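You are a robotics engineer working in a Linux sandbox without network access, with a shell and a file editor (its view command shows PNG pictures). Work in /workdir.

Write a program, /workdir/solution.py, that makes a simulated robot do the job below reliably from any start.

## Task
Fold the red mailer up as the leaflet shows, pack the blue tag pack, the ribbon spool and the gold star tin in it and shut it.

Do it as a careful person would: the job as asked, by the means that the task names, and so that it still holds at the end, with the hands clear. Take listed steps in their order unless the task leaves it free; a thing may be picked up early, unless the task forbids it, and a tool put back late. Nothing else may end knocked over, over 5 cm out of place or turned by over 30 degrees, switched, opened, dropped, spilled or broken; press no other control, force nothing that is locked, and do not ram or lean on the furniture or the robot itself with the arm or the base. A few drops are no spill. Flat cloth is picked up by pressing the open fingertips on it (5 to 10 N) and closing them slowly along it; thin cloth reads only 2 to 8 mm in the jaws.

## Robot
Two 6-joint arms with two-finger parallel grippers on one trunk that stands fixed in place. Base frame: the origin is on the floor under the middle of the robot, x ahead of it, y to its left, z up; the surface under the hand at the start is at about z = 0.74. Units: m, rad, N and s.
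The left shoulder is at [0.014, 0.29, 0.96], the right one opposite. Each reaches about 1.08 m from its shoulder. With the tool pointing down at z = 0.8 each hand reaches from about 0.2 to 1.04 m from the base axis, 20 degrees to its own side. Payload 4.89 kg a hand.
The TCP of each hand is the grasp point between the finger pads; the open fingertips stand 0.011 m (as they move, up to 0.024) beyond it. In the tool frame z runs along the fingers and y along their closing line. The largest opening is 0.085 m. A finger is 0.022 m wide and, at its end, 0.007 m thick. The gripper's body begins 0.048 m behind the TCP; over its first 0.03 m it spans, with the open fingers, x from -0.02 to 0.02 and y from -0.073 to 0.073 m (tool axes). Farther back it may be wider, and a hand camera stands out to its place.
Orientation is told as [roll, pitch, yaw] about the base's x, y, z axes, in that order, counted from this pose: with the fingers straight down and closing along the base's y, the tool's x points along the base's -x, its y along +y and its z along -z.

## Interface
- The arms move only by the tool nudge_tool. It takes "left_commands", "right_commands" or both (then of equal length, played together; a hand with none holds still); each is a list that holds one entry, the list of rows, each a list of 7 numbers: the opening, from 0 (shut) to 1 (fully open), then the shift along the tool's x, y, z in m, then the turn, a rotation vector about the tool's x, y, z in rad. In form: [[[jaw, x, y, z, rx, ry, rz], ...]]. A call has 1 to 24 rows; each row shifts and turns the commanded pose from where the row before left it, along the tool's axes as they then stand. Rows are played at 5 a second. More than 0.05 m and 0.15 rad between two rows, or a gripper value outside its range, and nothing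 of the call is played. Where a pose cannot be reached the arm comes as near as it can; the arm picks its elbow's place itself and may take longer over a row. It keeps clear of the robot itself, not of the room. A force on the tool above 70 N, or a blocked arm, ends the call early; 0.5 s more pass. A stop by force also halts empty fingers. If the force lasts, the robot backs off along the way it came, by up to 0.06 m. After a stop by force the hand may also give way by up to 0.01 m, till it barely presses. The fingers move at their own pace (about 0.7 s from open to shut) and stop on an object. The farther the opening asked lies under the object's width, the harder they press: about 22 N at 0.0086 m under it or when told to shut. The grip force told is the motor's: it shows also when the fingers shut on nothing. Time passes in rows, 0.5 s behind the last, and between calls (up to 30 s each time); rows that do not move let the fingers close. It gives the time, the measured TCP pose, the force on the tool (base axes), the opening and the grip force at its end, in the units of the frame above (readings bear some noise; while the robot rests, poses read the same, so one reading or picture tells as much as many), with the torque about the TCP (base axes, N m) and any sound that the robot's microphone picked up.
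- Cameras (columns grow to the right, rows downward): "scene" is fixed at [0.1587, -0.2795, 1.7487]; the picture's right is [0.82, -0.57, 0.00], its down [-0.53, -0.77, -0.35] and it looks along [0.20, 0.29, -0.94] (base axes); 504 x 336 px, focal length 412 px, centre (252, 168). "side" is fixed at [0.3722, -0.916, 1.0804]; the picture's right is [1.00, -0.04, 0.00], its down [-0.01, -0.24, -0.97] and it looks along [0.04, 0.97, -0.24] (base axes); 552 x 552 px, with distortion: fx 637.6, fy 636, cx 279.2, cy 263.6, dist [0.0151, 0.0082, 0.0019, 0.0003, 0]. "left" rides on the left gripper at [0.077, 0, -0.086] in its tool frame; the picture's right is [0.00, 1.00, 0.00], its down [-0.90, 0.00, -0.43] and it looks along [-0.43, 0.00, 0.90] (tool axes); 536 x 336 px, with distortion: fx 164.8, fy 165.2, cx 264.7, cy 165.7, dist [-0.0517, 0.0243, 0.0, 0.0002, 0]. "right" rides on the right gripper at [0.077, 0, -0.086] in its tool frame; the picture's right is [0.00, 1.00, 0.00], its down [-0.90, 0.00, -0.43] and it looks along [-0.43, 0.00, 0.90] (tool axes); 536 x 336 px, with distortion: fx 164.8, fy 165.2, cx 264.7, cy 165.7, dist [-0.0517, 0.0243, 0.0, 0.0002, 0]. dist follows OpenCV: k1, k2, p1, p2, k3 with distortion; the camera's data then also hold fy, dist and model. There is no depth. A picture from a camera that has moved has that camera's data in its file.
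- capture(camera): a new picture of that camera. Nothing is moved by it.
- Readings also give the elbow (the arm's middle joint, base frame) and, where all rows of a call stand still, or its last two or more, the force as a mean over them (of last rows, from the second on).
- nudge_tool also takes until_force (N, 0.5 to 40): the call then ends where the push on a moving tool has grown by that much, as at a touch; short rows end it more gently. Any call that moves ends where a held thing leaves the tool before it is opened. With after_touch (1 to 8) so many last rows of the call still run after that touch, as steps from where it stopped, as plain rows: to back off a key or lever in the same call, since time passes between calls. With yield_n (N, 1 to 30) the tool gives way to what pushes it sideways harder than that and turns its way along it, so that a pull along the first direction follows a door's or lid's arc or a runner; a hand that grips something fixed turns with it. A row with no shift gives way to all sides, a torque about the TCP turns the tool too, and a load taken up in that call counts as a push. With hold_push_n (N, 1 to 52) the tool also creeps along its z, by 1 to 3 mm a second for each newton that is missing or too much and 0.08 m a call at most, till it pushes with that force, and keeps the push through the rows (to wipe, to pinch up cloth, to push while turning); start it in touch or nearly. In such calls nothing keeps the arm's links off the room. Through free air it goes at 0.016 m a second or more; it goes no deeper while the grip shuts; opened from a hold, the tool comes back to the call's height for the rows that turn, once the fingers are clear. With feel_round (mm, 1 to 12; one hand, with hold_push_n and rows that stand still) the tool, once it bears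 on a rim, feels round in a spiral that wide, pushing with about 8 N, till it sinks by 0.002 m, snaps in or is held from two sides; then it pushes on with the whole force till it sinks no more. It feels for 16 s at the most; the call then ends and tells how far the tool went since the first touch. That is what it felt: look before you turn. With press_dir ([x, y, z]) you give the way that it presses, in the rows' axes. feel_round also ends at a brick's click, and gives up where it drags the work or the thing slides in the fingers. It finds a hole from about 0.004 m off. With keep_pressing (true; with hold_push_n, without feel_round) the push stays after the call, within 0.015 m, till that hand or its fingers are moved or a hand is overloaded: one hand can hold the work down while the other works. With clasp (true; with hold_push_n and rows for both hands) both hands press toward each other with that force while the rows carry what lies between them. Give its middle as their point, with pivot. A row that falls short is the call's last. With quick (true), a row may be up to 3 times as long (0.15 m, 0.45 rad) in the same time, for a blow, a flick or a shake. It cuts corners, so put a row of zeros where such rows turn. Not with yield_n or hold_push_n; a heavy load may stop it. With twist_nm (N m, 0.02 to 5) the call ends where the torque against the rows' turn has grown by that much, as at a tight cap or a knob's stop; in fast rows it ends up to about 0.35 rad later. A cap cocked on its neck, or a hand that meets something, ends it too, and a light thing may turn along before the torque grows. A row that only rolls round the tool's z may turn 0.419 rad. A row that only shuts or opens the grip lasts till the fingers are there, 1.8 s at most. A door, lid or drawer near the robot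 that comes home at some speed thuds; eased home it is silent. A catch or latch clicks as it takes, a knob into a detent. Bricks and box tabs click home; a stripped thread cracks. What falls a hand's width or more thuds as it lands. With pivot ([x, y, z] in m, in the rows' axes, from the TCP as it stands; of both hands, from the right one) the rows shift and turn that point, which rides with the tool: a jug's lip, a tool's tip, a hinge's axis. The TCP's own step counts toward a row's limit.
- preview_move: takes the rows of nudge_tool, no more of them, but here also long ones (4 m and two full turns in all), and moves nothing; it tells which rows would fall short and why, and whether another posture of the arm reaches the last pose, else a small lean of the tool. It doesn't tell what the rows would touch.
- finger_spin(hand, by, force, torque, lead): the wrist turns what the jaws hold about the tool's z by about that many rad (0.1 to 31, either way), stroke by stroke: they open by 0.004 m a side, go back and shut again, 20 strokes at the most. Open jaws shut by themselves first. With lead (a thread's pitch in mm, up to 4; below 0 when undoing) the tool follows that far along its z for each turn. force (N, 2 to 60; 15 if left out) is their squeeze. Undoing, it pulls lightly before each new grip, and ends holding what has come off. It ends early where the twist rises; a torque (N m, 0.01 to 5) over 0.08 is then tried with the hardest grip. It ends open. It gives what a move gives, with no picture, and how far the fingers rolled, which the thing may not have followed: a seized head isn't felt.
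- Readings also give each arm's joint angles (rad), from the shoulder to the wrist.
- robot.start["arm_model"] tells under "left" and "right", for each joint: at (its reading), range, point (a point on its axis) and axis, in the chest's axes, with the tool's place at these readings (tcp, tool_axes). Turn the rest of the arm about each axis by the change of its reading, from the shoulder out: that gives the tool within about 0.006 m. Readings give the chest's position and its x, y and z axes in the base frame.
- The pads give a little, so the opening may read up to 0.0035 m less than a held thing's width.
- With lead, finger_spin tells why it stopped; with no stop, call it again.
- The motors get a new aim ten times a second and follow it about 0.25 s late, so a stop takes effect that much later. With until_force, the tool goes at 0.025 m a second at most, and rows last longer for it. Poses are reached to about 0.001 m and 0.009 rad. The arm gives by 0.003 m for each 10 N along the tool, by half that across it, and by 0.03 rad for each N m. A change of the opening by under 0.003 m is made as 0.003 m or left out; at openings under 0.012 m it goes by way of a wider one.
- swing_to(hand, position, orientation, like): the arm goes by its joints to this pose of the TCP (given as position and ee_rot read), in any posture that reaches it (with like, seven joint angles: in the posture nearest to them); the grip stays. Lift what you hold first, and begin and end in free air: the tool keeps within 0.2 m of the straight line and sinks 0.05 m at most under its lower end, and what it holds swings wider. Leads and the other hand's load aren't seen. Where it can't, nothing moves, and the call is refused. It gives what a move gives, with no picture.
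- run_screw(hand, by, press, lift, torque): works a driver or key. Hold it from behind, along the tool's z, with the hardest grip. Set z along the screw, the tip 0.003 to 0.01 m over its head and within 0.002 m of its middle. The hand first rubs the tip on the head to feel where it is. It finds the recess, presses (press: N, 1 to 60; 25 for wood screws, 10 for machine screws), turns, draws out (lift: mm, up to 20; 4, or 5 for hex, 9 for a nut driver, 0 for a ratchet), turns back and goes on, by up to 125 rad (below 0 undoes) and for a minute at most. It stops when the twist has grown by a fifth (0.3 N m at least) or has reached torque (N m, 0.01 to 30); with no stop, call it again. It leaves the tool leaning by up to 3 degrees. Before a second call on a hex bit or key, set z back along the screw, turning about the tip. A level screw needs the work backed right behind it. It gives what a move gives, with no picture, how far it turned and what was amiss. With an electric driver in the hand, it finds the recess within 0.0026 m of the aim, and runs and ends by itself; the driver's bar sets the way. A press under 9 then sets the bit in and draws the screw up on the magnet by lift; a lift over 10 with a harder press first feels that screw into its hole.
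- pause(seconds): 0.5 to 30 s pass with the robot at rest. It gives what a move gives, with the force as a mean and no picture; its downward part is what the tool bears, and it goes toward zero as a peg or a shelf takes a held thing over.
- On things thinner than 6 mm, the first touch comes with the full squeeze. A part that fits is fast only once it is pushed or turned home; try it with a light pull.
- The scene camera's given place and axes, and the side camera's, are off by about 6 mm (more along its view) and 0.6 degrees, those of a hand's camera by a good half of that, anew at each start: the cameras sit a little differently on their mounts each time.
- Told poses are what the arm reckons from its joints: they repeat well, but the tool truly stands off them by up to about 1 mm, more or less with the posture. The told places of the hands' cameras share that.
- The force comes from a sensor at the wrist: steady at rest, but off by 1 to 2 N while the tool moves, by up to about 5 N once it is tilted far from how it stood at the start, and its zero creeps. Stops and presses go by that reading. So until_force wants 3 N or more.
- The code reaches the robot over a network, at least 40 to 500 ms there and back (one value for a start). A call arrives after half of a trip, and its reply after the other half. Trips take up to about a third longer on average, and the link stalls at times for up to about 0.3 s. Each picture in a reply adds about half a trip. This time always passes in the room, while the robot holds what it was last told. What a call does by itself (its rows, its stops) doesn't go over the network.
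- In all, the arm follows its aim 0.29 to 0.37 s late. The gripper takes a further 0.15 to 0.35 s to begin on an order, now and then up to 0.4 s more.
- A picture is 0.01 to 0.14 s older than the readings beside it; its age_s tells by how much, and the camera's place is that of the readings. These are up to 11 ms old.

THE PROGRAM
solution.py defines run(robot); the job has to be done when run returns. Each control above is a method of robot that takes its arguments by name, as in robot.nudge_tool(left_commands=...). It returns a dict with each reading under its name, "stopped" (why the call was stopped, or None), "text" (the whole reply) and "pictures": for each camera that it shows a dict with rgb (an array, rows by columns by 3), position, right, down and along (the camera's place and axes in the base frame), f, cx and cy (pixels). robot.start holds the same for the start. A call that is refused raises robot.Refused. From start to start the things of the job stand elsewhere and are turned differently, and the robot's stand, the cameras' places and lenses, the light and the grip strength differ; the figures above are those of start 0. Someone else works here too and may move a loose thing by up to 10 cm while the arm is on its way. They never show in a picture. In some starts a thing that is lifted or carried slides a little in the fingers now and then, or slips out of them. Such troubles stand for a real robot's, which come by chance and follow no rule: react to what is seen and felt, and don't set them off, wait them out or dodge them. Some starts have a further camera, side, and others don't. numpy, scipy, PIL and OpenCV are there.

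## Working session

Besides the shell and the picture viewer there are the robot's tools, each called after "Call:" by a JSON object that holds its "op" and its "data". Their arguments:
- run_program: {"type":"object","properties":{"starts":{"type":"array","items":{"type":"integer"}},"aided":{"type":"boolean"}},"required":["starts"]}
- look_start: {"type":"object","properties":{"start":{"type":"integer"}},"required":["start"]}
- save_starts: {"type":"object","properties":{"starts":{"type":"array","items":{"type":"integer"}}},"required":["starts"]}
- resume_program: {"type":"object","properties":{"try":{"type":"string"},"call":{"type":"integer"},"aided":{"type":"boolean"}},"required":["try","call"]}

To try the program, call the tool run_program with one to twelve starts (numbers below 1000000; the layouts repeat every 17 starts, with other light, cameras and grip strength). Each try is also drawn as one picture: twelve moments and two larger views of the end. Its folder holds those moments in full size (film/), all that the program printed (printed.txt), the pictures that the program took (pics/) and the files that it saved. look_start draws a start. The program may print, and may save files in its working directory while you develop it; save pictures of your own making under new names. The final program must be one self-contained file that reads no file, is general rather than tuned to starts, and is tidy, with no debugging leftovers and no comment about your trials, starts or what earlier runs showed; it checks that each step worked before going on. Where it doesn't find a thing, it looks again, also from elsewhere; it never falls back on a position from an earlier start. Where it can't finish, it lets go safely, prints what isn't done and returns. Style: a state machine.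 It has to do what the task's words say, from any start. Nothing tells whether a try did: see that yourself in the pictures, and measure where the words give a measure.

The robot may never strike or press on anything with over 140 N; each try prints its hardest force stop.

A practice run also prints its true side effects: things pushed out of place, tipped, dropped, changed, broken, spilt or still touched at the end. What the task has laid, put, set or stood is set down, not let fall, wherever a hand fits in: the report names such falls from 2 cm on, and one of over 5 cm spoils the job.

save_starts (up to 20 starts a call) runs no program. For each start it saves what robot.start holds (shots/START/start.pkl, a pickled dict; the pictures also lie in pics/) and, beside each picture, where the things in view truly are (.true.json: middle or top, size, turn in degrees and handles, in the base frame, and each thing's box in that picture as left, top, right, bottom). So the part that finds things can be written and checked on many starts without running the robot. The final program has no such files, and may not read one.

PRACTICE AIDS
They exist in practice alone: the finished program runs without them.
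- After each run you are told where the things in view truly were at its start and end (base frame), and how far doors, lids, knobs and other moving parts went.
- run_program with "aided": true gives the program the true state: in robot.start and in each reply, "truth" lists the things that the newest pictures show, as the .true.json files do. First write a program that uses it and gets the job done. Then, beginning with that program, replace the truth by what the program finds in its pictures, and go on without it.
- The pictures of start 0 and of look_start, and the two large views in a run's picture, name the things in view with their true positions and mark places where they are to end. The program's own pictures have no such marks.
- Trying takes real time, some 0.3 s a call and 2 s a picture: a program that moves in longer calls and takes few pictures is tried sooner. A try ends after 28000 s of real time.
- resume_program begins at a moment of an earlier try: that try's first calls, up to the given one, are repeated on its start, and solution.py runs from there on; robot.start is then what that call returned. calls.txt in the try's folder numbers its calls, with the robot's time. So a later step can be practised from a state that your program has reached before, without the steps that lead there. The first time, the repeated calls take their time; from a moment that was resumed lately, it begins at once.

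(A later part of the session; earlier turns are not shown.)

```bash
cd /workdir && cat dev/src/30_arms.py dev/src/40_paths.py dev/src/50_bench.py
```

```text
# -------------------------------------------------------------------------------- moving

Pose = namedtuple('Pose', 'tip axes gap', defaults=(None, None))
OPEN = 85.0
HANGING = np.diag([-1.0, 1.0, -1.0])


def overhang(gap):
    """How far the fingertips stand beyond the TCP."""
    return np.sqrt(57.5 ** 2 - (gap / 2 - 5.7) ** 2) - 33


def pointing(along, camera):
    """Tool axes with the fingers along one direction and the camera toward another."""
    z = unit(along)
    x = unit(camera - z * (camera @ z))
    return np.stack([x, np.cross(z, x), z], axis=1)


def leaning(side, outward, forward=0, camera=-Y):
    """Tool axes of a hanging hand whose wrist leans to its own side and to the front."""
    return turn(X, forward) @ pointing(-side * sin(outward) * X - cos(outward) * Z, camera)


def rows_between(poses):
    rows = []
    for a, b in zip(poses, poses[1:]):
        shift = (b.tip - overhang(b.gap) * b.axes[:, 2]) - (a.tip - overhang(a.gap) * a.axes[:, 2])
        twist = Rotation.from_matrix(a.axes.T @ b.axes).as_rotvec()
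        rows.append(vec(np.clip(b.gap / OPEN, 0, 1), *(shift @ a.axes / 1000), *twist).tolist())
    return [rows]


class Arms:
    """Moves the fingertips through poses in a chosen frame; None in a pose means unchanged."""

    def __init__(self, robot):
        self.robot, self.reading = robot, robot.start
        self.frame = np.eye(3), np.zeros(3)
        self.aim = {side: Pose(None, None, min(self.width(side), OPEN)) for side in HAND}
        self.clicks = self.blocks = 0
        for side in HAND:
            self.rebase(side)

    def call(self, tool, **arguments):
        try:
            return getattr(self.robot, tool)(**arguments)
        except self.robot.Refused as refusal:
            raise Setback(f'{tool} was refused: {refusal}') from None

    def picture(self, camera):
        return Picture(camera, self.call('capture', camera=camera)['pictures'][camera])

    def wait(self, seconds):
        self.reading = self.call('pause', seconds=seconds)

    def read(self, side, name):
        return np.array(self.reading[f'{HAND[side]}_{name}'], float)

    def shoulder(self, side):
        """Where the arm's upright first axis stands."""
        in_chest = self.robot.start['arm_model'][HAND[side]]['point'][0]
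        return 1000 * np.add(in_chest, self.robot.start['chest position'])[:2]

    def width(self, side):
        return 1000 * self.read(side, 'grip_width')

    def holds(self, side, force=0.5):
        """Whether the fingers, unless shut, press on something."""
        return self.read(side, 'grasp_force') > force

    def force(self, side):
        return self.read(side, 'contact_force') @ self.frame[0]

    def rebase(self, side):
        """Counts the next move from where the hand really is."""
        axes = Rotation.from_euler('xyz', self.read(side, 'ee_rot')).as_matrix() @ HANGING
        gap = self.aim[side].gap
        tcp = 1000 * self.read(side, 'position') - TABLE
        self.aim[side] = Pose(tcp + overhang(gap) * axes[:, 2], axes, gap)

    def pose(self, side):
        (axes, origin), aim = self.frame, self.aim[side]
        return Pose((aim.tip - origin) @ axes, axes.T @ aim.axes, aim.gap)

    def plan(self, paths, step):
        """Cuts the hands' paths into equal numbers of short steps in the table's frame."""
        axes, origin = self.frame
        steps = {side: [self.aim[side]] for side in paths}
        for goals in zip(*paths.values()):
            legs, count = [], 1
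            for side, goal in zip(paths, goals):
                start = steps[side][-1]
                shift = axes @ goal.tip + origin - start.tip
                twist = np.zeros(3) if goal.axes is None else Rotation.from_matrix(
                    start.axes.T @ axes @ goal.axes).as_rotvec()
                widen = 0 if goal.gap is None else goal.gap - start.gap
                legs.append((side, start, shift, twist, widen))
                count = max(count, (np.linalg.norm(shift) + abs(widen) / 7) / step,
                            np.linalg.norm(twist) / 0.141)
            count = int(np.ceil(count))
            for side, start, shift, twist, widen in legs:
                for share in np.arange(1, count + 1) / count:
                    turned = start.axes @ Rotation.from_rotvec(share * twist).as_matrix()
                    steps[side].append(
                        Pose(start.tip + share * shift, turned, start.gap + share * widen))
        return steps

    def move_both(self, paths, step=40, laden=False, **options):
        """Plays the paths together and tells whether a touch ended them."""
        steps = self.plan(paths, step)
        done, count = 0, len(next(iter(steps.values()))) - 1
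        while done < count:
            batch = {side: [self.aim[side], *steps[side][done + 1:done + 25]] for side in steps}
            self.reading = self.call('nudge_tool', **options, **{
                f'{HAND[side]}_commands': rows_between(poses) for side, poses in batch.items()})
            stop, text = self.reading['stopped'] or '', self.reading['text']
            self.clicks += text.count('click')
            self.blocks += 'blocked' in stop
            short = 'out of reach' in text
            for side, poses in batch.items():
                self.aim[side] = poses[-1]
                if stop or short or 'hold_push_n' in options:
                    self.rebase(side)
            expect(not short, 'a pose is out of reach')
            if 'held thing left' in stop and not laden:
                done += max(1, int(re.search(r'row (\d+)', stop)[1]) - 1)
            elif 'as much as was asked' in stop:
                return True
            else:
                expect(not stop, stop)
                done += 24
        return False

    def move(self, side, poses, **options):
        return self.move_both({side: poses}, **options)

    def glide_both(self, paths, **options):
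        """A move that ends at rest in free air."""
        self.move_both({side: [*poses, poses[-1]] for side, poses in paths.items()}, **options)
        for side in paths:
            self.rebase(side)

    def glide(self, side, poses, **options):
        self.glide_both({side: poses}, **options)

    def grip(self, side, gap, rows=4):
        """Opens or shuts the fingers where they are."""
        self.move(side, [self.pose(side)._replace(gap=gap)] * rows)

    def press(self, side, force, rows, gap=None, **options):
        """Presses straight down with a force."""
        here = self.pose(side)
        self.move(side, [Pose(here.tip, None, gap)] * rows, hold_push_n=force,
                  press_dir=(-Z @ here.axes).tolist(), **options)

    def reaches(self, side, poses):
        steps = self.plan({side: poses}, 40)[side]
        steps = [steps[k] for k in np.linspace(0, len(steps) - 1, 13).round().astype(int)]
        try:
            reply = self.call('preview_move', **{f'{HAND[side]}_commands': rows_between(steps)})
        except Setback:
            return False
        return 'would fall short' not in reply['text']


# --------------------------------------------------------------------------------- paths

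SIDE_GRIP_Y = -18.0


def parked(side):
    """Clear of the mailer, with the camera on it."""
    return Pose(vec(side * 170, -50, 200), leaning(side, 30, 8), 0)


def surveying(side):
    """Unlike views of the blank, ending with the parked one."""
    return (Pose(vec(side * 160, -30, 230), leaning(side, 28, 0, side * X), 0),
            Pose(vec(side * 170, -40, 150), leaning(side, 10), 0), parked(side))


class Edge:
    """A flat panel's free edge, worked with the inner face of the outer finger."""

    TILT = 10

    def __init__(self, hinge, outward, length, camera, lean=0):
        self.hinge, self.outward, self.length = vec(*hinge, HALF_CARD), outward, length
        upright = pointing(-sin(self.TILT) * outward - cos(self.TILT) * Z, camera)
        self.axes = turn(outward, lean) @ upright
        self.across = turn(outward, lean) @ (cos(self.TILT) * outward - sin(self.TILT) * Z)

    def point(self, angle, radius, under=0.0):
        along = cos(angle) * self.outward + sin(angle) * Z
        normal = sin(angle) * self.outward - cos(angle) * Z
        return self.hinge + radius * along + under * normal

    def finger(self, point, gap):
        return Pose(point - self.across * gap / 2, self.axes, gap)


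def pinching(hinge, outward, angle, radius, camera, gap=0):
    """Fingers over the end of a panel that stands at an angle to the table."""
    along = cos(angle) * outward + sin(angle) * Z
    return Pose(hinge + radius * along, pointing(-along, camera), gap)


def carrying_lid(edge, angle):
    """The flap pinched, with the back wall and the lid raised in one line."""
    ridge = vec(edge.hinge[0], WALL_Y, HALF_CARD) + 193.6 * vec(0, cos(angle), sin(angle))
    pose = pinching(ridge, Y, 90 - edge.TILT + 0.35 * angle, 44, X)
    return pose._replace(axes=turn(X, 0.35 * angle) @ edge.axes)


def carrying_side(side, angle, inner, radius=32, gap=0):
    """The inner wall pinched, with the outer wall raised."""
    rim = vec(side * SIDE_X, SIDE_GRIP_Y, HALF_CARD) + 79.5 * vec(side * cos(angle), 0, sin(angle))
    return pinching(rim, side * X, inner, radius, -Y, gap)


def poking(root, side, inward, angle, radius, axes, clear=0):
    """Shut fingers on the outer face of a tab that swings about an upright hinge."""
    normal = side * sin(angle) * X - cos(angle) * inward
    reach = HALF_CARD + 11 * abs(normal[1]) + 3 * abs(normal[0]) + clear
    along = side * cos(angle) * X + sin(angle) * inward
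    return Pose(root + radius * along + reach * normal, axes, 0)


def poking_ear(side, end, angle):
    wall = np.interp(angle, (60, 150), (88, 82))
    root = vec(side * EAR_X, end * (WALL_Y + 11 * cos(wall)), HALF_CARD + 11 * sin(wall))
    inward = vec(0, -end * sin(wall), cos(wall))
    return poking(root, side, inward, angle, 42, leaning(side, 47))


def poking_wing(side, angle, clear=0):
    radius = np.interp(angle, (0, 60, 150), (50, 48, 44))
    root = vec(side * WING_X, WALL_Y, 125)
    axes = leaning(side, 54, np.interp(angle, (60, 150), (0, 13)))
    return poking(root, side, -Y, angle, radius, axes, clear)


def straddling_side(side, outer, inner, forward=0):
    """One fingertip at each of two points (x, z) of the section through a side wall."""
    (x, z), (dx, dz) = (vec(*outer) + inner) / 2, vec(*outer) - inner
    dz /= cos(forward)
    return Pose(vec(side * x, 0.8 * forward, z + 11 * sin(forward)),
                leaning(side, np.degrees(np.arctan2(-dz, dx)), forward), np.hypot(dx, dz))


def rolling(side, angle, radius, height, forward=25):
    """One finger backs the outer wall; the other turns the inner wall down from upright."""
    rim = np.interp(angle, (0, 130, 180), (0, 14, 60))
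    contact = (vec(SIDE_X - 7.3 * sin(rim), 74.4 + 7.3 * cos(rim))
               + radius * vec(-sin(angle), cos(angle)) + HALF_CARD * vec(cos(angle), sin(angle)))
    return straddling_side(side, (96, height), contact, forward)


def on_lid(lid, along, inward):
    """A point (y, z) given along the lid from its hinge and inward from its plane."""
    return LID_HINGE[1:] + along * vec(-sin(lid), cos(lid)) - inward * vec(cos(lid), sin(lid))


def on_flap(lid, flap, radius, off=HALF_CARD):
    return on_lid(lid, LID + radius * cos(flap) + off * sin(flap),
                  radius * sin(flap) - off * cos(flap))


def straddling_lid(side, back, front, outward=20):
    """One fingertip at each of two points (y, z) of the section through the lid."""
    span = back - front
    tilt = np.degrees(np.arctan2(span[1], span[0]))
    tip = vec(side * 10, *(back + front) / 2) + 11 * sin(outward) * turn(X, tilt)[:, 2]
    return Pose(tip, leaning(side, outward, tilt, side * X), np.hypot(*span))


def bending_flap(side, lid, flap):
    front = on_flap(lid, flap, np.interp(flap, (50, 107), (54, 42)),
                    HALF_CARD + 7 * max(0, cos(flap)))
    return straddling_lid(side, front + 54 * vec(cos(lid), sin(lid)), front)


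def lowering_lid(side, lid, flap, behind, radius):
    """One finger lowers the lid, the other keeps the flap turned in."""
    return straddling_lid(side, on_lid(lid, LID - behind, -HALF_CARD), on_flap(lid, flap, radius))


def pressing_lid(side, lid, behind, span):
    back = on_lid(lid, LID - behind, -HALF_CARD)
    return straddling_lid(side, back, back - span)


# ---------------------------------------------------------------------------- basic skills

class Bench:
    """What is known of the mailer, and the skills that several states share."""

    def __init__(self, robot):
        self.arms, self.eyes = Arms(robot), Eyes()
        self.shape = None
        self.holder = None
        self.load = None
        self.attempt = 0

    def pictures(self, cameras=CAMERAS):
        return [self.arms.picture(camera) for camera in cameras]

    def adopt(self, shape):
        self.shape, self.arms.frame = shape, frame_of(shape)

    def look(self, folds=None, cameras=CAMERAS):
        """Measures the mailer; folds maps each changed fold to (lowest, expected, highest)."""
        folds = folds or {}
        guess = dict(self.shape, **{name: span[1] for name, span in folds.items()})
        free = sorted({*folds, *(name for name in SPRINGY if guess[name])})
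        ranges = {name: span[::2] for name, span in folds.items()}
        for roam in (False, True):
            pictures = self.pictures(CAMERAS if roam else cameras)
            distant = [p for p in pictures if not self.holder or p.camera != HAND[self.holder[0]]]
            rough = self.eyes.settle(distant, guess, ranges, roam)
            shape, doubt = self.eyes.refine(pictures, rough, free)
            credible = [k for k in free if k in folds or abs(shape[k] - guess[k]) < SPRING]
            if credible != free:
                shape, doubt = self.eyes.refine(pictures, rough, credible)
            shape.update({name: np.clip(shape[name], *span) for name, span in ranges.items()})
            if self.eyes.agreement(pictures, shape) > 0.6 and max(doubt[k] for k in PLACE) < 2:
                return self.adopt(shape)
        raise Setback('the mailer does not look as it should')

    def park(self, *sides):
        for side in sides:
            tip = self.arms.pose(side).tip
            if np.linalg.norm(tip - parked(side).tip) > 8:
                self.arms.glide(side, [Pose(vec(*tip[:2], max(tip[2], 130))), parked(side)])

    def pin(self, side, spot, axes, force=30, height=2 * HALF_CARD):
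        """Holds the mailer down with shut fingers until that hand moves again."""
        low = height + 3 + 7 * np.hypot(*axes[:2, 2])
        self.arms.glide(side, [Pose(vec(*spot, height + 16), axes, 0), Pose(vec(*spot, low))])
        self.arms.press(side, force, 4, keep_pressing=True)
        self.holder = side, 'pin'
        expect(self.arms.force(side)[2] > force / 2, 'the holding hand bears on nothing')

    def unpin(self):
        """Takes the holding hand off the mailer and returns its side."""
        (side, way), self.holder = self.holder, None
        here = self.arms.pose(side)
        if way == 'astride':
            self.arms.grip(side, 16)
            self.arms.glide(side, [Pose(here.tip - 30 * here.axes[:, 2])])
            self.arms.glide(side, [Pose(here.tip - 110 * here.axes[:, 2], None, 30)])
        else:
            self.arms.glide(side, [Pose(here.tip + 32 * Z)], step=16)
        if way == 'floor':
            self.arms.glide(side, [Pose(vec(0, -30, 60)), Pose(vec(side * 150, -35, 140))])
        return side

    def clear(self):
        if self.holder:
            self.unpin()
        self.park(LEFT, RIGHT)

    def hold(self, side, way):
        """One hand holds the mailer in the named way, the other waits and looks."""
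        if self.holder == (side, way):
            return
        self.clear()
        if way == 'strip':
            self.pin(side, (side * 160, 0), leaning(side, 32), 35)
        elif way == 'floor':
            self.arms.glide(side, [Pose(vec(side * 150, -38, 140), leaning(side, 40)),
                                   Pose(vec(0, -35, 60))])
            self.pin(side, (0, 12), leaning(side, 40))
        elif way == 'inside':
            axes = leaning(side, 15, camera=side * X)
            self.arms.glide(side, [Pose(vec(side * 46, -10, 130), axes),
                                   Pose(vec(side * 46, -8, 40))])
            self.pin(side, (side * 46, -8), axes)
        elif way == 'rim':
            axes = leaning(side, 24, camera=side * X)
            self.arms.glide(side, [Pose(vec(side * 130, -30, 125), axes)])
            self.pin(side, (side * 97, -15), axes, 35, 74)
        else:
            self.sit_astride(side)
        self.holder = side, way
        self.look(cameras=('left', 'right'))

    def sit_astride(self, side):
        """Grips a finished side wall lightly and presses on its rim with the palm."""
        axes = leaning(side, 0, 27)
        self.arms.glide(side, [Pose(vec(side * 90, -3, 21) - back * axes[:, 2], axes, gap)
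                               for back, gap in ((110, 30), (45, 30), (25, 16), (4, 16))])
        self.arms.press(side, 10, 6)
        self.arms.grip(side, 6, 6)
        self.arms.press(side, 25, 4, keep_pressing=True)
        expect(7.5 < self.arms.width(side) < 15, 'the side wall is not between the fingers')

    def touch_table(self, side, edge, gap):
        """Sets a fingertip on the table beside an edge and returns its height there."""
        arms, foot = self.arms, edge.point(0, edge.length + 7, HALF_CARD)

        def at(outward, height):
            return edge.finger(foot + outward * edge.outward + height * Z, gap)

        for _ in range(2):
            touched = arms.move(side, [at(0, -4)], step=4, until_force=3)
            level = arms.pose(side).tip[2] + edge.across[2] * gap / 2
            if touched and level < 4:
                return level
            print('  something lies beside the edge; sweeping it aside')
            arms.glide(side, [at(0, 32), at(-32, 32), at(-32, 6)], step=20)
            arms.glide(side, [at(8, 6), at(0, 6)], step=8)
        raise Setback('no free table beside the edge')

    def crease(self, side, edge):
        """Pushes against a flat panel's edge and lifts it by friction until its crease gives."""
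        arms, gap = self.arms, 25.5
        arms.glide(side, [edge.finger(edge.point(0, edge.length + 7) + 28 * Z, gap)])
        idle = arms.force(side)
        level = self.touch_table(side, edge, gap)

        def at(angle, push, sink=0.0):
            point = edge.point(angle, edge.length - push) + (level - HALF_CARD - sink) * Z
            return edge.finger(point, gap)

        arms.move(side, [at(0, push, 1) for push in (-3, 0, 3, 6, 6, 6, 6)])
        missing = 14 + self.attempt - (arms.force(side) - idle) @ edge.outward
        push = 6 + np.clip(missing / 1.5, 0.5, 8)
        arms.move(side, [at(0, push, 1)] * 3 + [
            at(a, push, 0.5) for a in (1, 2.5, 4.5, 7, 10, 14, 18, 23, 28, 34, 40, 46, 52, 58)])
        held = np.linalg.norm(arms.force(side) - idle) > 4
        arms.glide(side, [at(a, push) for a in (50, 40, 32)] + [at(30, -12)])
        expect(held, 'the edge slipped off the finger')

    def push_up(self, side, edge, angle):
        """Gets a finger under a creased panel and pushes it up."""
        gap = 42.5
        beside = edge.point(0, edge.length + 8)
        path = [edge.finger(beside + height * Z, gap) for height in (25, 5)]
        for a in [*range(15, angle, 8), angle]:
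            deep = np.interp(a, (15, 30), (12, 22)) * edge.axes[:, 2]
            path.append(edge.finger(edge.point(a, edge.length, HALF_CARD) + deep, gap))
        self.arms.move(side, path)

    def take_edge(self, side, edge):
        """Pushes a creased panel nearly upright and pinches it."""
        self.push_up(side, edge, 80)
        point = edge.point(80, edge.length - 22)
        self.arms.move(side, [Pose(point - (gap / 2 - HALF_CARD) * edge.across, None, gap)
                              for gap in (34, 25.5, 17, 8.5)] + [Pose(point, None, 0)] * 5)
        self.expect_card(side)

    def expect_card(self, side):
        expect(1.5 < self.arms.width(side) < 6, 'the card is not between the fingers')

    def put_back(self):
        """Sets a good that is still in the hand down where it was picked up."""
        arms, (side, tip, axes), self.load = self.arms, self.load, None
        arms.wait(1)
        arms.rebase(side)
        if arms.holds(side):
            x, y, z = arms.pose(side).tip
            arms.glide(side, [Pose(vec(x, y, max(z, 110))), Pose(tip + 100 * Z, axes),
                              Pose(tip + 25 * Z)], laden=True)
            arms.move(side, [Pose(tip - 5 * Z)], step=4, until_force=4, laden=True)

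    def withdraw(self, side):
        """Frees a hand from whatever it was doing and takes it up, round the lid if need be."""
        arms = self.arms
        arms.rebase(side)
        here, width = arms.pose(side), arms.width(side)
        if width > 1:
            arms.grip(side, min(OPEN, width + 16))
        elif here.tip[2] > 150 and here.tip[1] < -20:
            return
        arms.glide(side, [Pose(here.tip - 45 * here.axes[:, 2] + 10 * Z)], step=15)
        x, y, z = arms.pose(side).tip
        if y > 40:
            arms.glide(side, [Pose(vec(x, y, max(z, 110))),
                              Pose(vec(side * 190, y, max(z, 150)), leaning(side, 20)),
                              Pose(vec(side * 190, -40, max(z, 150)))])

    def let_go(self):
        """Gets both hands clear after a setback, the working hand first."""
        holder = self.holder[0] if self.holder else None
        for side in sorted(HAND, key=lambda side: side == holder):
            try:
                if self.load and self.load[0] == side:
                    self.put_back()
                if side == holder:
                    self.unpin()
                else:
                    self.withdraw(side)
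                self.park(side)
            except Setback as setback:
                print(f'  the {HAND[side]} hand could not get clear: {setback}')
```

```bash
cd /workdir && sed -n 1,330p dev/src/60_job.py
```

```text
# --------------------------------------------------------------------- the state machine

class Job(Bench):
    """Each state does one step, checks it and returns the next state with its arguments."""

    ATTEMPTS, BLOCKS = 8, 3

    def __init__(self, robot):
        super().__init__(robot)
        self.visits = Counter()
        self.overview = []
        self.table = None
        self.route = []
        self.lid_hand = LEFT
        self.goods = {}
        self.packed = {}
        self.packing = False

    def run(self, state=('search',)):
        while state:
            self.attempt = self.visits[state]
            self.visits[state] += 1
            label = ' '.join([state[0].replace('_', ' ')] + [HAND.get(a, a) for a in state[1:]])
            if self.attempt == self.ATTEMPTS or self.arms.blocks > self.BLOCKS:
                self.let_go()
                print(f'Not done: "{label}" and the steps after it.')
                return
            print(label)
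            try:
                state = self.step(state)
            except Setback as setback:
                print(f'  setback: {setback}')
                self.let_go()
        print('The mailer is folded, packed and shut.')

    def step(self, state):
        return getattr(self, state[0])(*state[1:])

    def face(self, x, y):
        """Lays the next moves out around a point of the table, square to the robot."""
        self.arms.frame = turn(Z, -90), vec(np.clip(x, 540, 700), np.clip(y, -150, 250), 0)

    def on_free_table(self, points):
        """Which points a hand may go down to: not in or behind the mailer, not by the furniture."""
        if not self.packing:
            return True
        (axes, origin), (table, corner) = frame_of(self.shape), self.table
        x, y, _ = np.moveaxis((points - origin) @ axes, -1, 0)
        back, left = np.moveaxis((points[..., :2] - corner) @ table, -1, 0)
        beside = (np.abs(x) > SIDE_X + 15) & (y < 130) | (y < -WALL_Y - 15)
        return beside & (back > -20) & (left > 50) & (left < TABLE_WIDTH - 50)

    def spot_goods(self, pictures):
        """Notes where the unpacked goods are and returns the names of those in sight."""
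        seen = {}
        for name in GOODS.keys() - self.packed.keys():
            foot, score = self.eyes.find_good(pictures, GOODS[name], self.on_free_table)
            if score > 0.1:
                seen[name] = foot
        self.goods.update(seen)
        return seen.keys()

    def search(self):
        """Finds the flat blank, from new viewpoints if need be."""
        if self.attempt:
            self.face(560, (0, 100, 250, -150)[self.attempt % 4])
            self.arms.glide_both({side: [parked(side)] for side in HAND})
            pictures = self.pictures()
        else:
            self.face(560, 100)
            pictures = [Picture(c, self.arms.robot.start['pictures'][c]) for c in CAMERAS]
        self.overview = pictures
        self.shape = self.eyes.find_blank(pictures)
        self.spot_goods(pictures)
        expect(self.eyes.agreement(pictures, self.shape) > 0.5, 'no flat blank in sight')
        return 'survey',

    def survey(self):
        """Views the blank from several poses, which also calibrates the cameras."""
        axes, origin = frame_of(self.shape)
        self.face(*(origin + 100 * axes[:, 1])[:2])
        pictures = []
        for left, right in zip(surveying(LEFT), surveying(RIGHT)):
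            self.arms.glide_both({RIGHT: [right], LEFT: [left]})
            pictures += self.pictures(('left', 'right'))
        pictures += self.pictures(('scene',))
        self.shape = self.eyes.find_blank(pictures[-3:])
        shape, doubt = self.eyes.refine(pictures, self.shape, [], learn=True)
        expect(min(self.eyes.agreement([p], shape) for p in pictures[:-1]) > 0.7
               and max(doubt.values()) < 2, 'the views of the blank disagree')
        self.adopt(shape)
        self.spot_goods(pictures[2:])
        pictures += self.overview
        self.table = self.eyes.find_table(pictures)
        self.route = self.eyes.find_route(pictures, shape, self.table, self.goods.values(),
                                          self.arms.shoulder(LEFT))
        return 'raise_lid',

    def choose_flap_edge(self):
        """The hand that reaches the flap's edge, that edge, and the other hand's tool axes."""
        for x, lean in ((15, 0), (50, 12)):
            for side in (LEFT, RIGHT):
                edge = Edge((side * x, WALL_Y + DEPTH + LID), Y, FLAP, side * X, side * lean)
                if self.arms.reaches(side, [edge.finger(edge.point(0, FLAP + 20) + z * Z, 25.5)
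                                            for z in (150, 0)]):
                    return side, edge, leaning(-side, 42 - lean, 2 * lean)
        raise Setback('the flap is out of reach')

    def raise_lid(self):
        """Lifts the lid by its flap, slides the blank to the work place, creases the back wall."""
        arms = self.arms
        if self.attempt:
            self.look({'back wall': (0, 0, 100), 'flap': (0, 0, 60)})
            if self.shape['back wall'] > 38:
                return 'set_wall', 'back wall'
        side, edge, bracing = self.choose_flap_edge()
        self.lid_hand, far = side, 131 if side == LEFT else 110
        arms.glide_both({-side: [Pose(vec(-side * 20, 185, 120), bracing, 0)],
                         side: [Pose(vec(side * 60, 270, 150), edge.axes, 25.5)]})
        self.look()
        self.pin(-side, (-side * 20, 185), bracing)
        if self.shape['flap'] < 15:
            self.crease(side, edge)
        self.take_edge(side, edge)
        self.unpin()
        self.pin(-side, (-side * 20, 20), bracing, 20)
        arms.move(side, [carrying_lid(edge, a) for a in range(4, 61, 7)])
        self.expect_card(side)
        if side == LEFT:
            self.follow_route()
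        arms.move(side, [carrying_lid(edge, a) for a in (50, 40, 32)])
        self.unpin()
        self.pin(-side, (-side * 160, 0), leaning(-side, 32), 35)
        self.holder = -side, 'strip'
        arms.move(side, [carrying_lid(edge, a) for a in (*range(40, far + 1, 7), far, far)])
        self.expect_card(side)
        arms.wait(3)
        arms.move(side, [carrying_lid(edge, a) for a in np.linspace(far - 8, 0.63 * far, 6)])
        arms.grip(side, 42)
        here = arms.pose(side)
        arms.glide(side, [Pose(here.tip - 50 * here.axes[:, 2]), Pose(vec(side * 170, -20, 280))])
        self.park(side)
        self.look({'back wall': (0, 0.55 * far, 100), 'flap': (-10, 12, 60)})
        expect(self.shape['back wall'] > 38, 'the back wall did not stay up')
        return 'set_wall', 'back wall'

    def slide(self):
        """Slides the mailer to the work place by its side strips."""
        goal = self.route[-1]
        self.clear()
        self.look()
        for side in HAND:
            self.pin(side, (side * 150, 0), leaning(side, 32), 18)
        self.follow_route()
        self.arms.glide_both({side: [Pose(self.arms.pose(side).tip + 32 * Z)] for side in HAND})
        self.holder = None
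        self.clear()
        self.look()
        miss = goal - [self.shape[name] for name in PLACE]
        if np.hypot(*miss[:2]) + 3 * abs(wrap(miss[2])) > 15 and self.attempt < 2:
            self.route = [goal]
            return 'slide',
        return 'raise_front',

    def follow_route(self):
        """Both hands take the mailer along from place to place."""
        while self.route:
            shape = dict(self.shape, **dict(zip(PLACE, self.route[0])))
            (axes, origin), target = self.arms.frame, frame_of(shape)[1]
            shift, swing = (target - origin) @ axes, wrap(shape['yaw'] - self.shape['yaw'])
            count = int(np.linalg.norm(shift) / 15 + abs(swing) / 4) + 2
            moves = [(turn(Z, k * swing), k * shift) for k in np.arange(1, count + 1) / count]
            poses = {side: self.arms.pose(side) for side in HAND}
            self.arms.move_both({
                side: [Pose(spin @ pose.tip + step, spin @ pose.axes) for spin, step in moves]
                for side, pose in poses.items()})
            self.adopt(shape)
            del self.route[0]

    def set_wall(self, wall):
        """Bends the back or front wall far over, so that it springs back to upright."""
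        end = BACK if wall == WALL[BACK] else FRONT
        side, arms = self.lid_hand if end == BACK else RIGHT, self.arms
        self.hold(-side, 'strip')
        if end == BACK:
            x = 15 if side == LEFT else 50
            behind = WALL_Y + 75 + 193 * max(0, cos(self.shape[wall]))
            way_in = [(215, -20, 150), (215, behind, 130), (x, behind, 125), (x, 110, 100)]
            way_out = [(x, 90, 100), (x, 140, 130), (215, 140, 140), (215, -20, 160)]
        else:
            x = 35
            way_in = [(170, -150, 150), (x, -150, 90), (x, -145, 45), (x, -110, 45)]
            way_out = [(x, -80, 64), (x, -85, 110), (150, -90, 150)]

        def at(angle):
            return Pose(vec(side * x, end * (WALL_Y + 6 + 60 * cos(angle)),
                            HALF_CARD + 60 * sin(angle)))

        axes = leaning(side, 0, 0, side * X)
        way_in, way_out = ([Pose(vec(*point) * (side, 1, 1), axes, 0) for point in way]
                           for way in (way_in, way_out))
        arms.glide(side, way_in[:-1])
        arms.move(side, way_in[-1:], step=20)
        overbend = np.linspace(136, 168 + 2 * min(self.attempt, 3), 18)
        arms.move(side, [at(a) for a in (*range(92, 135, 7), *overbend)], step=15)
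        arms.wait(4)
        arms.glide(side, [at(a) for a in range(160, 90, -10)] + way_out)
        self.park(side)
        self.shape.update({ear_name(half, end): -38.0 for half in HAND})
        self.look({wall: (40, 93, 110)})
        expect(self.shape[wall] > 87, f'the {wall} leans out')
        if end == FRONT:
            return 'fold_ears', RIGHT
        return ('slide',) if self.route else ('raise_front',)

    def raise_front(self):
        """Creases the front wall and pushes it up."""
        side, arms = RIGHT, self.arms
        if self.attempt:
            self.look({'front wall': (0, 0, 80)})
        self.hold(-side, 'floor')
        edge = Edge((side * 35, -WALL_Y), -Y, FRONT_HEIGHT, side * X)
        arms.glide(side, [Pose(vec(side * 190, -150, 150), edge.axes, 25.5),
                          Pose(vec(side * 35, -150, 90))])
        if self.shape['front wall'] < 15:
            self.crease(side, edge)
        self.push_up(side, edge, 100)
        tip = arms.pose(side).tip
        arms.glide(side, [Pose(tip - 35 * Y), Pose(tip + vec(0, -45, 50)),
                          Pose(vec(side * 150, -90, 150))])
        self.park(side)
        self.look({'front wall': (0, 58, 80)})
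        expect(self.shape['front wall'] > 40, 'the front wall did not stay up')
        return 'set_wall', 'front wall'

    def fold_ears(self, side):
        """Turns both ears of one side in, past square for their spring."""
        arms = self.arms
        self.hold(-side, 'inside')
        for end in (BACK, FRONT):
            arms.glide(side, [Pose(vec(side * 172, end * 20, 95), leaning(side, 35)),
                              Pose(vec(side * 172, end * 130, 55)),
                              Pose(vec(side * 118, end * 130, 14), leaning(side, 47))])
            arms.move(side, [poking_ear(side, end, a) for a in (*range(-20, 146, 11), 152)],
                      step=15)
            arms.wait(4)
            arms.glide(side, [poking_ear(side, end, a) for a in (135, 115, 95, 75)]
                       + [Pose(poking_ear(side, end, 75).tip + vec(side * 45, 0, 25))])
        self.park(side)
        ears = [ear_name(side, end) for end in WALL]
        self.look(dict.fromkeys(ears, (-50, 88, 110)))
        expect(min(self.shape[ear] for ear in ears) > 60, 'an ear sticks out')
        self.shape.update(dict.fromkeys(ears, 88.0))
        return ('fold_ears', LEFT) if side == RIGHT else ('raise_side', LEFT)

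    def raise_side(self, side):
        """Creases the inner wall, then lifts the outer wall by it."""
        arms, outer, inner = self.arms, part(side, 'outer'), part(side, 'inner')
        if self.attempt:
            self.look({outer: (0, 0, 70), inner: (0, 0, 70)})
        self.hold(-side, 'inside')
        if self.shape[outer] < 25:
            edge = Edge((side * INNER_X, SIDE_GRIP_Y), side * X, INNER_HEIGHT, -Y)
            arms.glide(side, [Pose(vec(side * 235, -20, 100), edge.axes, 25.5)])
            if self.shape[inner] < 15:
                self.crease(side, edge)
            self.take_edge(side, edge)
            arms.move(side, [carrying_side(side, a, 80 + a / 8)
                             for a in (*range(16, 87, 7), 86, 86)])
            self.expect_card(side)
            arms.glide(side, [carrying_side(side, *pose) for pose in (
                (86, 90, 32, 21), (86, 90, 32, 21), (70, 85, 45, 25), (55, 80, 60, 25),
                (45, 70, 85, 30))], step=15)
            self.park(side)
            self.look({outer: (0, 42, 70), inner: (0, 26, 70)})
            expect(self.shape[outer] > 25, 'the outer wall did not stay up')
        return 'roll_side', side

    def roll_side(self, side):
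        """Rolls the inner wall over the ears and presses its tabs into the floor's slots."""
        arms = self.arms
        outer, rim, inner = (part(side, name) for name in ('outer', 'rim', 'inner'))
        if self.attempt:
            self.look({outer: (10, 45, 95), rim: (0, 0, 60), inner: (0, 30, 130)})
        self.hold(-side, 'inside')
        x = (SIDE_X + 80 * cos(self.shape[outer]) + 22
             + INNER_HEIGHT * cos(self.shape[outer] + self.shape[rim] + self.shape[inner]))
        arms.glide(side, [straddling_side(side, (x + 56, z), (x, z + 28)) for z in (120, 52)])
        arms.move(side, [straddling_side(side, (182, 38), (135, 78)),
                         straddling_side(side, (137, 36), (100, 88))], step=15)
        arms.move(side, [straddling_side(side, (116, 47), (80, 98)),
                         rolling(side, 50, 42, 60, 0)], step=10)
        arms.move(side, [rolling(side, angle, 42, height, forward) for angle, height, forward in (
            (65, 60, 5), (80, 59, 11), (95, 57, 17), (110, 53, 22), (122, 49, 25))])
        arms.move(side, [rolling(side, *pose) for pose in (
            (135, 45, 44), (141, 46, 41), (147, 47, 38), (152, 48, 35), (157, 49, 33),
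            (161, 50, 30), (165, 51, 28), (168, 52, 26), (171, 53, 24))])
        arms.move(side, [Pose(vec(side * 90, 20, z), leaning(side, 0, 25), 13.6)
                         for z in (26, 26, 26, 20)])
        arms.clicks = 0
        arms.press(side, 15, 6)
        for _ in range(3):
            arms.grip(side, 0, 5)
            arms.press(side, 45, 6)
            arms.press(side, 45, 8, gap=17)
            if arms.clicks:
                break
        tip = arms.pose(side).tip
        arms.glide(side, [Pose(tip + 30 * Z, None, 30)])
        arms.glide(side, [Pose(tip + 110 * Z)])
        self.park(side)
        self.look({outer: (30, 90, 95), rim: (0, 90, 95), inner: (20, 90, 130)})
        expect(self.shape[outer] > 80, 'the side wall sprang open')
        locked = {outer, rim, inner, *(ear_name(side, end) for end in WALL)}
        self.shape.update(dict.fromkeys(locked, 90.0))
        return ('raise_side', RIGHT) if side == LEFT else ('pack', PACK.name)

    def pack(self, name):
        """Picks one good up and sets it down on the mailer's floor."""
        good, side, self.packing = GOODS[name], RIGHT, True
        self.clear()
        self.look()
        if self.attempt and self.find_packed(side, good):
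            print(f'  the {name} has come to lie in the mailer and stays there')
        else:
            side = self.pick(good)
            self.set_down(side, good)
        found = self.find_packed(side, good)
        expect(found, f'the {name} is not in the mailer')
        self.packed[name] = found
```

```bash
cd /workdir && sed -n 330,620p dev/src/60_job.py
```

```text
        self.packed[name] = found
        return {PACK: ('make_room',), SPOOL: ('pack', TIN.name), TIN: ('fold_wing', LEFT)}[good]

    def find_packed(self, side, good):
        """Looks into the mailer; gives the good's place and turn there, or None."""
        self.arms.glide(side, [Pose(vec(0, -20, 135), leaning(side, 0), OPEN)])
        (axes, origin), picture = self.arms.frame, self.arms.picture(HAND[side])
        near = self.eyes.find_inside(picture, good, self.shape)
        if near is None:
            return None
        foot, yaw = self.eyes.fit_good(picture, good, near, 2 * HALF_CARD)
        return *((foot - origin) @ axes)[:2], yaw - self.shape['yaw']

    def make_room(self):
        """Slides the tag pack toward the left wall, to make room for the round goods."""
        side, arms = RIGHT, self.arms
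        self.park(-side)
        found = self.find_packed(side, PACK)
        expect(found, f'the {PACK.name} is not in sight')
        x, y, yaw = found
        half = (PACK.width * abs(cos(yaw)) + PACK.length * abs(sin(yaw))) / 2
        if x - half < 8 - ROOM_X or x + half > 15 or self.attempt > 1:
            return 'pack', SPOOL.name
        y, axes = np.clip(y, -10, 6), leaning(side, 0, PACK.lean)
        arms.glide(side, [Pose(vec(x + half + 18, y, z), axes, 0) for z in (120, 30)])
        arms.move(side, [Pose(vec(x + half + 18, y, 8))], step=5, until_force=6)
        arms.move(side, [Pose(vec(2 * half + 12 - ROOM_X, y, arms.pose(side).tip[2]))], step=6)
        arms.glide(side, [Pose(vec(x + half, y, 25)), Pose(vec(0, -8, 110))])
        return 'make_room',

    def look_for(self, good):
        """Looks down where the good was last seen, then all round the mailer."""
        axes, origin = frame_of(self.shape)
        spots = [(330, -120), (-330, -120), (0, -170), (400, -20), (-400, -20)]
        if good.name in self.goods:
            seen = (self.goods[good.name] - origin) @ axes
            spots.insert(0, np.clip(seen[:2], (-400, -180), (400, -20)))
        for x, y in spots:
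            side = RIGHT if x > -40 else LEFT
            path = [Pose(vec(x, y, 200), leaning(side, 0), OPEN)]
            if self.arms.reaches(side, path):
                self.arms.glide(side, path)
                pictures = self.pictures((HAND[side], 'scene'))
                if good.name in self.spot_goods(pictures):
                    return self.eyes.fit_good(pictures[0], good, self.goods[good.name], BOARD)
                self.park(side)
        raise Setback(f'the {good.name} is not in sight')

    def approach(self, good):
        """Hovers over a good until a close picture shows it right under the fingers."""
        foot, yaw = self.look_for(good)
        side = None
        for _ in range(4):
            side, heading = self.choose_grasp(good, foot, yaw, side)
            self.arms.glide(side, self.way_to(side, good, foot, heading)[:-1])
            aimed, picture = foot, self.arms.picture(HAND[side])
            near, score = self.eyes.find_good([picture], good, self.on_free_table,
                                              foot[:2] - 170, foot[:2] + 170)
            expect(score > 0.07, f'the {good.name} is no longer there')
            foot, yaw = self.eyes.fit_good(picture, good, near, BOARD)
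            twist = 0 if good.round else wrap(yaw - heading, 180)
            if np.linalg.norm((foot - aimed)[:2]) < 15 and abs(twist) < 15:
                return side, foot, heading + twist, picture
        raise Setback(f'the {good.name} does not stay in one place')

    def gripping(self, side, good, foot, heading):
        """The open hand round a good that lies at a point of the table."""
        axes, origin = frame_of(self.shape)
        tool = turn(Z, wrap(heading - self.shape['yaw'])) @ leaning(side, 0, good.lean)
        return Pose((foot - origin) @ axes + good.grip, tool, good.width + 13)

    def way_to(self, side, good, foot, heading):
        """From above, to a hover over a good and on to its grip."""
        grip, tip = self.gripping(side, good, foot, heading), self.arms.pose(side).tip
        x, y, _ = grip.tip
        return [Pose(vec(*tip[:2], max(tip[2], 130))), Pose(vec(x, min(y, -60), 140)),
                Pose(grip.tip + 125 * Z, grip.axes, OPEN), Pose(grip.tip + 60 * Z), grip]

    def choose_grasp(self, good, foot, yaw, side):
        """The hand and heading that reach a good with most room for the fingers."""
        axes, origin = frame_of(self.shape)

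        def wall_room(heading):
            ends = foot + np.outer((70, -70), turn(Z, heading)[:, 0])
            return (np.abs((ends - origin) @ axes)[:, :2] - (95, 63)).max(axis=1)

        def awkwardness(heading):
            ends = np.outer((1, -1), turn(Z, heading)[:, 0])
            cost = abs(wrap(heading - self.shape['yaw'])) / 90
            for name, other in self.goods.items():
                if name != good.name and name not in self.packed:
                    gaps = np.linalg.norm(foot + ends * (good.width / 2 + 16) - other, axis=1)
                    cost += np.maximum(GOODS[name].length / 2 + 10 - gaps, 0).sum()
            return cost + np.maximum(20 - wall_room(heading), 0).sum()

        headings = self.shape['yaw'] + np.arange(0, 360, 30) if good.round else (yaw, yaw + 180)
        headings = [heading for heading in headings if wall_room(heading).min() > 0]
        near = RIGHT if (foot - origin) @ axes[:, 0] > -40 else LEFT
        for hand in [side] if side else (near, -near):
            if hand == near and not side:
                self.park(-hand)
            elif not side:
                self.stand_off(-hand)
            for heading in sorted(headings, key=awkwardness):
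                *way, grip = self.way_to(hand, good, foot, heading)
                spare = Pose(grip.tip - vec(0, 8, 20), None, OPEN)
                if self.forearm_room(hand, grip) > 100 and self.arms.reaches(hand, [*way, spare]):
                    return hand, heading
        raise Setback(f'the {good.name} is out of reach')

    def forearm_room(self, side, pose):
        """How far the forearm's low end keeps from the furniture beside the table."""
        (axes, origin), (table, corner) = self.arms.frame, self.table
        shoulder = self.arms.shoulder(side)
        x, y = (axes @ (pose.tip - WRIST * pose.axes[:, 2]) + origin)[:2] - shoulder
        radius = np.sqrt(max(x * x + y * y - WRIST_OFFSET ** 2, 0))
        bearing = np.degrees(np.arctan2(y, x) - side * np.arctan2(WRIST_OFFSET, radius))
        end = shoulder + (radius - WRIST_LINK) * vec(cos(bearing), sin(bearing))
        back, left = (end - corner) @ table
        return np.hypot(max(0, FREE_FRONT - back), max(0, min(left, TABLE_WIDTH - left)))

    def stand_off(self, side):
        """Raises a hand high before its shoulder, so that the other can work on its side."""
        axes, origin = self.arms.frame
        tip = (vec(*self.arms.shoulder(side), 520) + 400 * X - origin) @ axes
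        self.arms.glide(side, [Pose(self.arms.pose(side).tip + 100 * Z),
                               Pose(tip, leaning(side, 0))])

    def pick(self, good):
        """Feels for the surface beside a good, grips the good just above it and lifts it."""
        arms = self.arms
        side, foot, heading, picture = self.approach(good)

        def at(level):
            return self.gripping(side, good, vec(*foot[:2], level), heading)

        arms.glide(side, [at(55), at(28)])
        arms.move(side, [at(-6)], step=2.5, until_force=4)
        level = arms.pose(side).tip[2] - at(-3).tip[2]
        if level > BOARD + 5:
            arms.press(side, 6, 8, gap=OPEN)
            raise Setback(f'a finger came down on something by the {good.name}; spread it away')
        foot, _ = self.eyes.fit_good(picture, good, foot, level)
        arms.glide(side, [at(level)])
        self.close_on(side, good)
        self.load = side, at(level).tip, at(level).axes
        arms.glide(side, [Pose(at(z).tip) for z in (25, 100)], step=20, laden=True)
        self.expect_good(side, good)
        return side

    def close_on(self, side, good):
        """Shuts the fingers no further than it takes to hold a good, since a carton crushes."""
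        here = self.arms.pose(side)
        for gap in good.width - good.bite - 0.4 * np.arange(6):
            self.arms.move(side, [here._replace(gap=gap + 4)] * 4 + [here._replace(gap=gap)] * 5)
            if self.arms.holds(side, 0.8):
                break
        self.expect_good(side, good)

    def expect_good(self, side, good):
        expect(self.arms.holds(side) and abs(self.arms.width(side) - good.width) < 5,
               f'the {good.name} is not in the hand')

    def above_spot(self, side, good, height, forward=0):
        """The hand over a good's spot, or over the spool if that has ended up in the way."""
        axes, spot = leaning(side, 0, good.lean), good.spot
        if SPOOL.name in self.packed:
            x, y, _ = self.packed[SPOOL.name]
            if np.hypot(x - spot[0], y - spot[1]) < 45:
                spot = vec(np.clip(x, -20, 20), np.clip(y, -25, 0), spot[2] + THICKNESS)
        return Pose(spot + good.grip - forward * Y - axes[:, 2] * height / cos(good.lean), axes)

    def set_down(self, side, good):
        """Takes a good over the wall and lowers it till it touches, a little further forward
        if it meets another good."""
        arms, above = self.arms, partial(self.above_spot, side, good)
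        x, over = np.clip(arms.pose(side).tip[0], -215, 215), above(100)
        way_in = [Pose(vec(x, -40, 110), over.axes), over]
        for way, forward in ((way_in, 0), ([], 3), ([], 6)):
            arms.glide(side, [*way, above(22, forward)], laden=True)
            self.expect_good(side, good)
            arms.move(side, [above(-5, forward)], step=4, until_force=4, laden=True)
            if arms.pose(side).tip[2] < above(12).tip[2]:
                break
        arms.grip(side, good.width + 6, 5)
        self.load = None
        arms.glide(side, [above(100, forward)], step=20)

    def fold_wing(self, side):
        """Folds a wing of the lid nearly flat, so that it springs back to square."""
        arms, wing = self.arms, part(side, 'wing')
        self.hold(-side, 'astride')
        arms.glide(side, [Pose(vec(side * 162, 95, 200), leaning(side, 38)),
                          poking_wing(side, 0, 14)])
        arms.move(side, [poking_wing(side, a)
                         for a in (0, 8, 16, 24, 32, *range(45, 151, 15), 160, 168, 174)])
        arms.wait(5)
        arms.glide(side, [poking_wing(side, a) for a in (155, 135, 115, 95, 75)]
                   + [Pose(poking_wing(side, 75).tip + vec(side * 35, -30, 50))])
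        self.park(side)
        self.clear()
        self.look({wing: (0, 95, 115)})
        expect(self.shape[wing] > 86, 'the wing stands too wide')
        return ('fold_wing', RIGHT) if side == LEFT else ('bend_flap',)

    def bend_flap(self):
        """Bends the flap square by a pinch; its spring has to hold the lid shut later."""
        side, arms = RIGHT, self.arms
        self.clear()
        self.look({'flap': (0, 25, 70)})
        self.hold(-side, 'rim')
        start = self.shape['flap']

        def at(angle, gap=0, radius=44):
            ridge = LID_HINGE + vec(side * 20, 0, LID)
            return pinching(ridge, Y, 90 + angle, radius, -side * X, gap)

        over = at(start, 60, 90)
        arms.glide(side, [over._replace(tip=vec(side * 150, 20, 285)), over, at(start, 60)])
        arms.move(side, [at(start, gap) for gap in (42, 25, 8, 0, 0, 0, 0)])
        self.expect_card(side)
        arms.move(side, [at(a) for a in (*np.linspace(start, 88, 7), 88, 88, 88)])
        arms.glide(side, [at(a) for a in (75, 62, 52)] + [at(52, 34)] * 4
                   + [at(46, 34, 95), Pose(vec(side * 170, -30, 270))])
        self.park(side)
        self.look({'flap': (0, 45, 70)})
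        expect(self.shape['flap'] > 32, 'the flap did not stay bent')
        return 'shut_lid',

    def tuck_flap(self, side, lid):
        """Lowers the lid with the flap held in, so that it passes inside the front wall."""
        arms, first = self.arms, bending_flap(side, lid, 25)
        arms.glide(side, [Pose(vec(side * 170, -30, 285)),
                          first._replace(tip=vec(*first.tip[:2], 285)), first])
        path = [bending_flap(side, lid, a) for a in (40, 55, 70, 80, 90, 99, 107, 107, 107, 107)]
        arms.move(side, path + [lowering_lid(side, a, 108, 15, 40)
                                for a in range(2, 23, 4) if a > lid])
        jammed = arms.move(side, [lowering_lid(side, *pose) for pose in (
            (28, 113, 20, 39), (34, 117, 25, 38), (40, 121, 30, 37), (46, 123, 35, 36),
            (52, 124, 40, 34), (56, 124, 42, 32), (60, 124, 44, 30), (64, 121, 45, 28),
            (68, 116, 45, 26)) if pose[0] > lid], until_force=14)
        expect(not jammed, 'the lid jams')

    def shut_lid(self):
        """Tucks the flap in, unless it is in already, and presses the lid home."""
        side, arms = RIGHT, self.arms
        if self.attempt:
            self.view_lid(self.shape['lid'])
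        self.hold(-side, 'rim')
        path = [pressing_lid(side, *pose) for pose in (
            (69, 45, (55, 5)), (72, 40, (60, 0)), (76, 35, (60, -5)), (80, 30, (60, -8)),
            *((lid, 25, (60, -10)) for lid in (85, 88, 90, 92, 94, 96)))]
        if self.shape['lid'] < 58:
            self.tuck_flap(side, self.shape['lid'])
        else:
            arms.glide(side, [path[0]._replace(tip=path[0].tip + 60 * Z)])
        arms.move(side, path, until_force=15)
        arms.wait(8)
        tip = arms.pose(side).tip
        arms.glide(side, [Pose(tip + 40 * Z), Pose(tip + vec(side * 100, 0, 100))])
        return 'inspect',

    def view_lid(self, expected):
        """Measures the lid from low at both sides, where its rise shows against the table."""
        self.clear()
        self.arms.glide_both({side: [Pose(vec(side * 140, -10, 110), leaning(side, 52))]
                              for side in HAND})
        self.arms.wait(3)
        self.look({'lid': (0, expected, 92), 'flap': (20, 90, 110)})
        self.clear()

    def inspect(self):
        """With the hands off it, the lid has to stay down."""
        self.view_lid(90)
        return None if self.shape['lid'] > 83 else ('shut_lid',)


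def run(robot):
    Job(robot).run()
```

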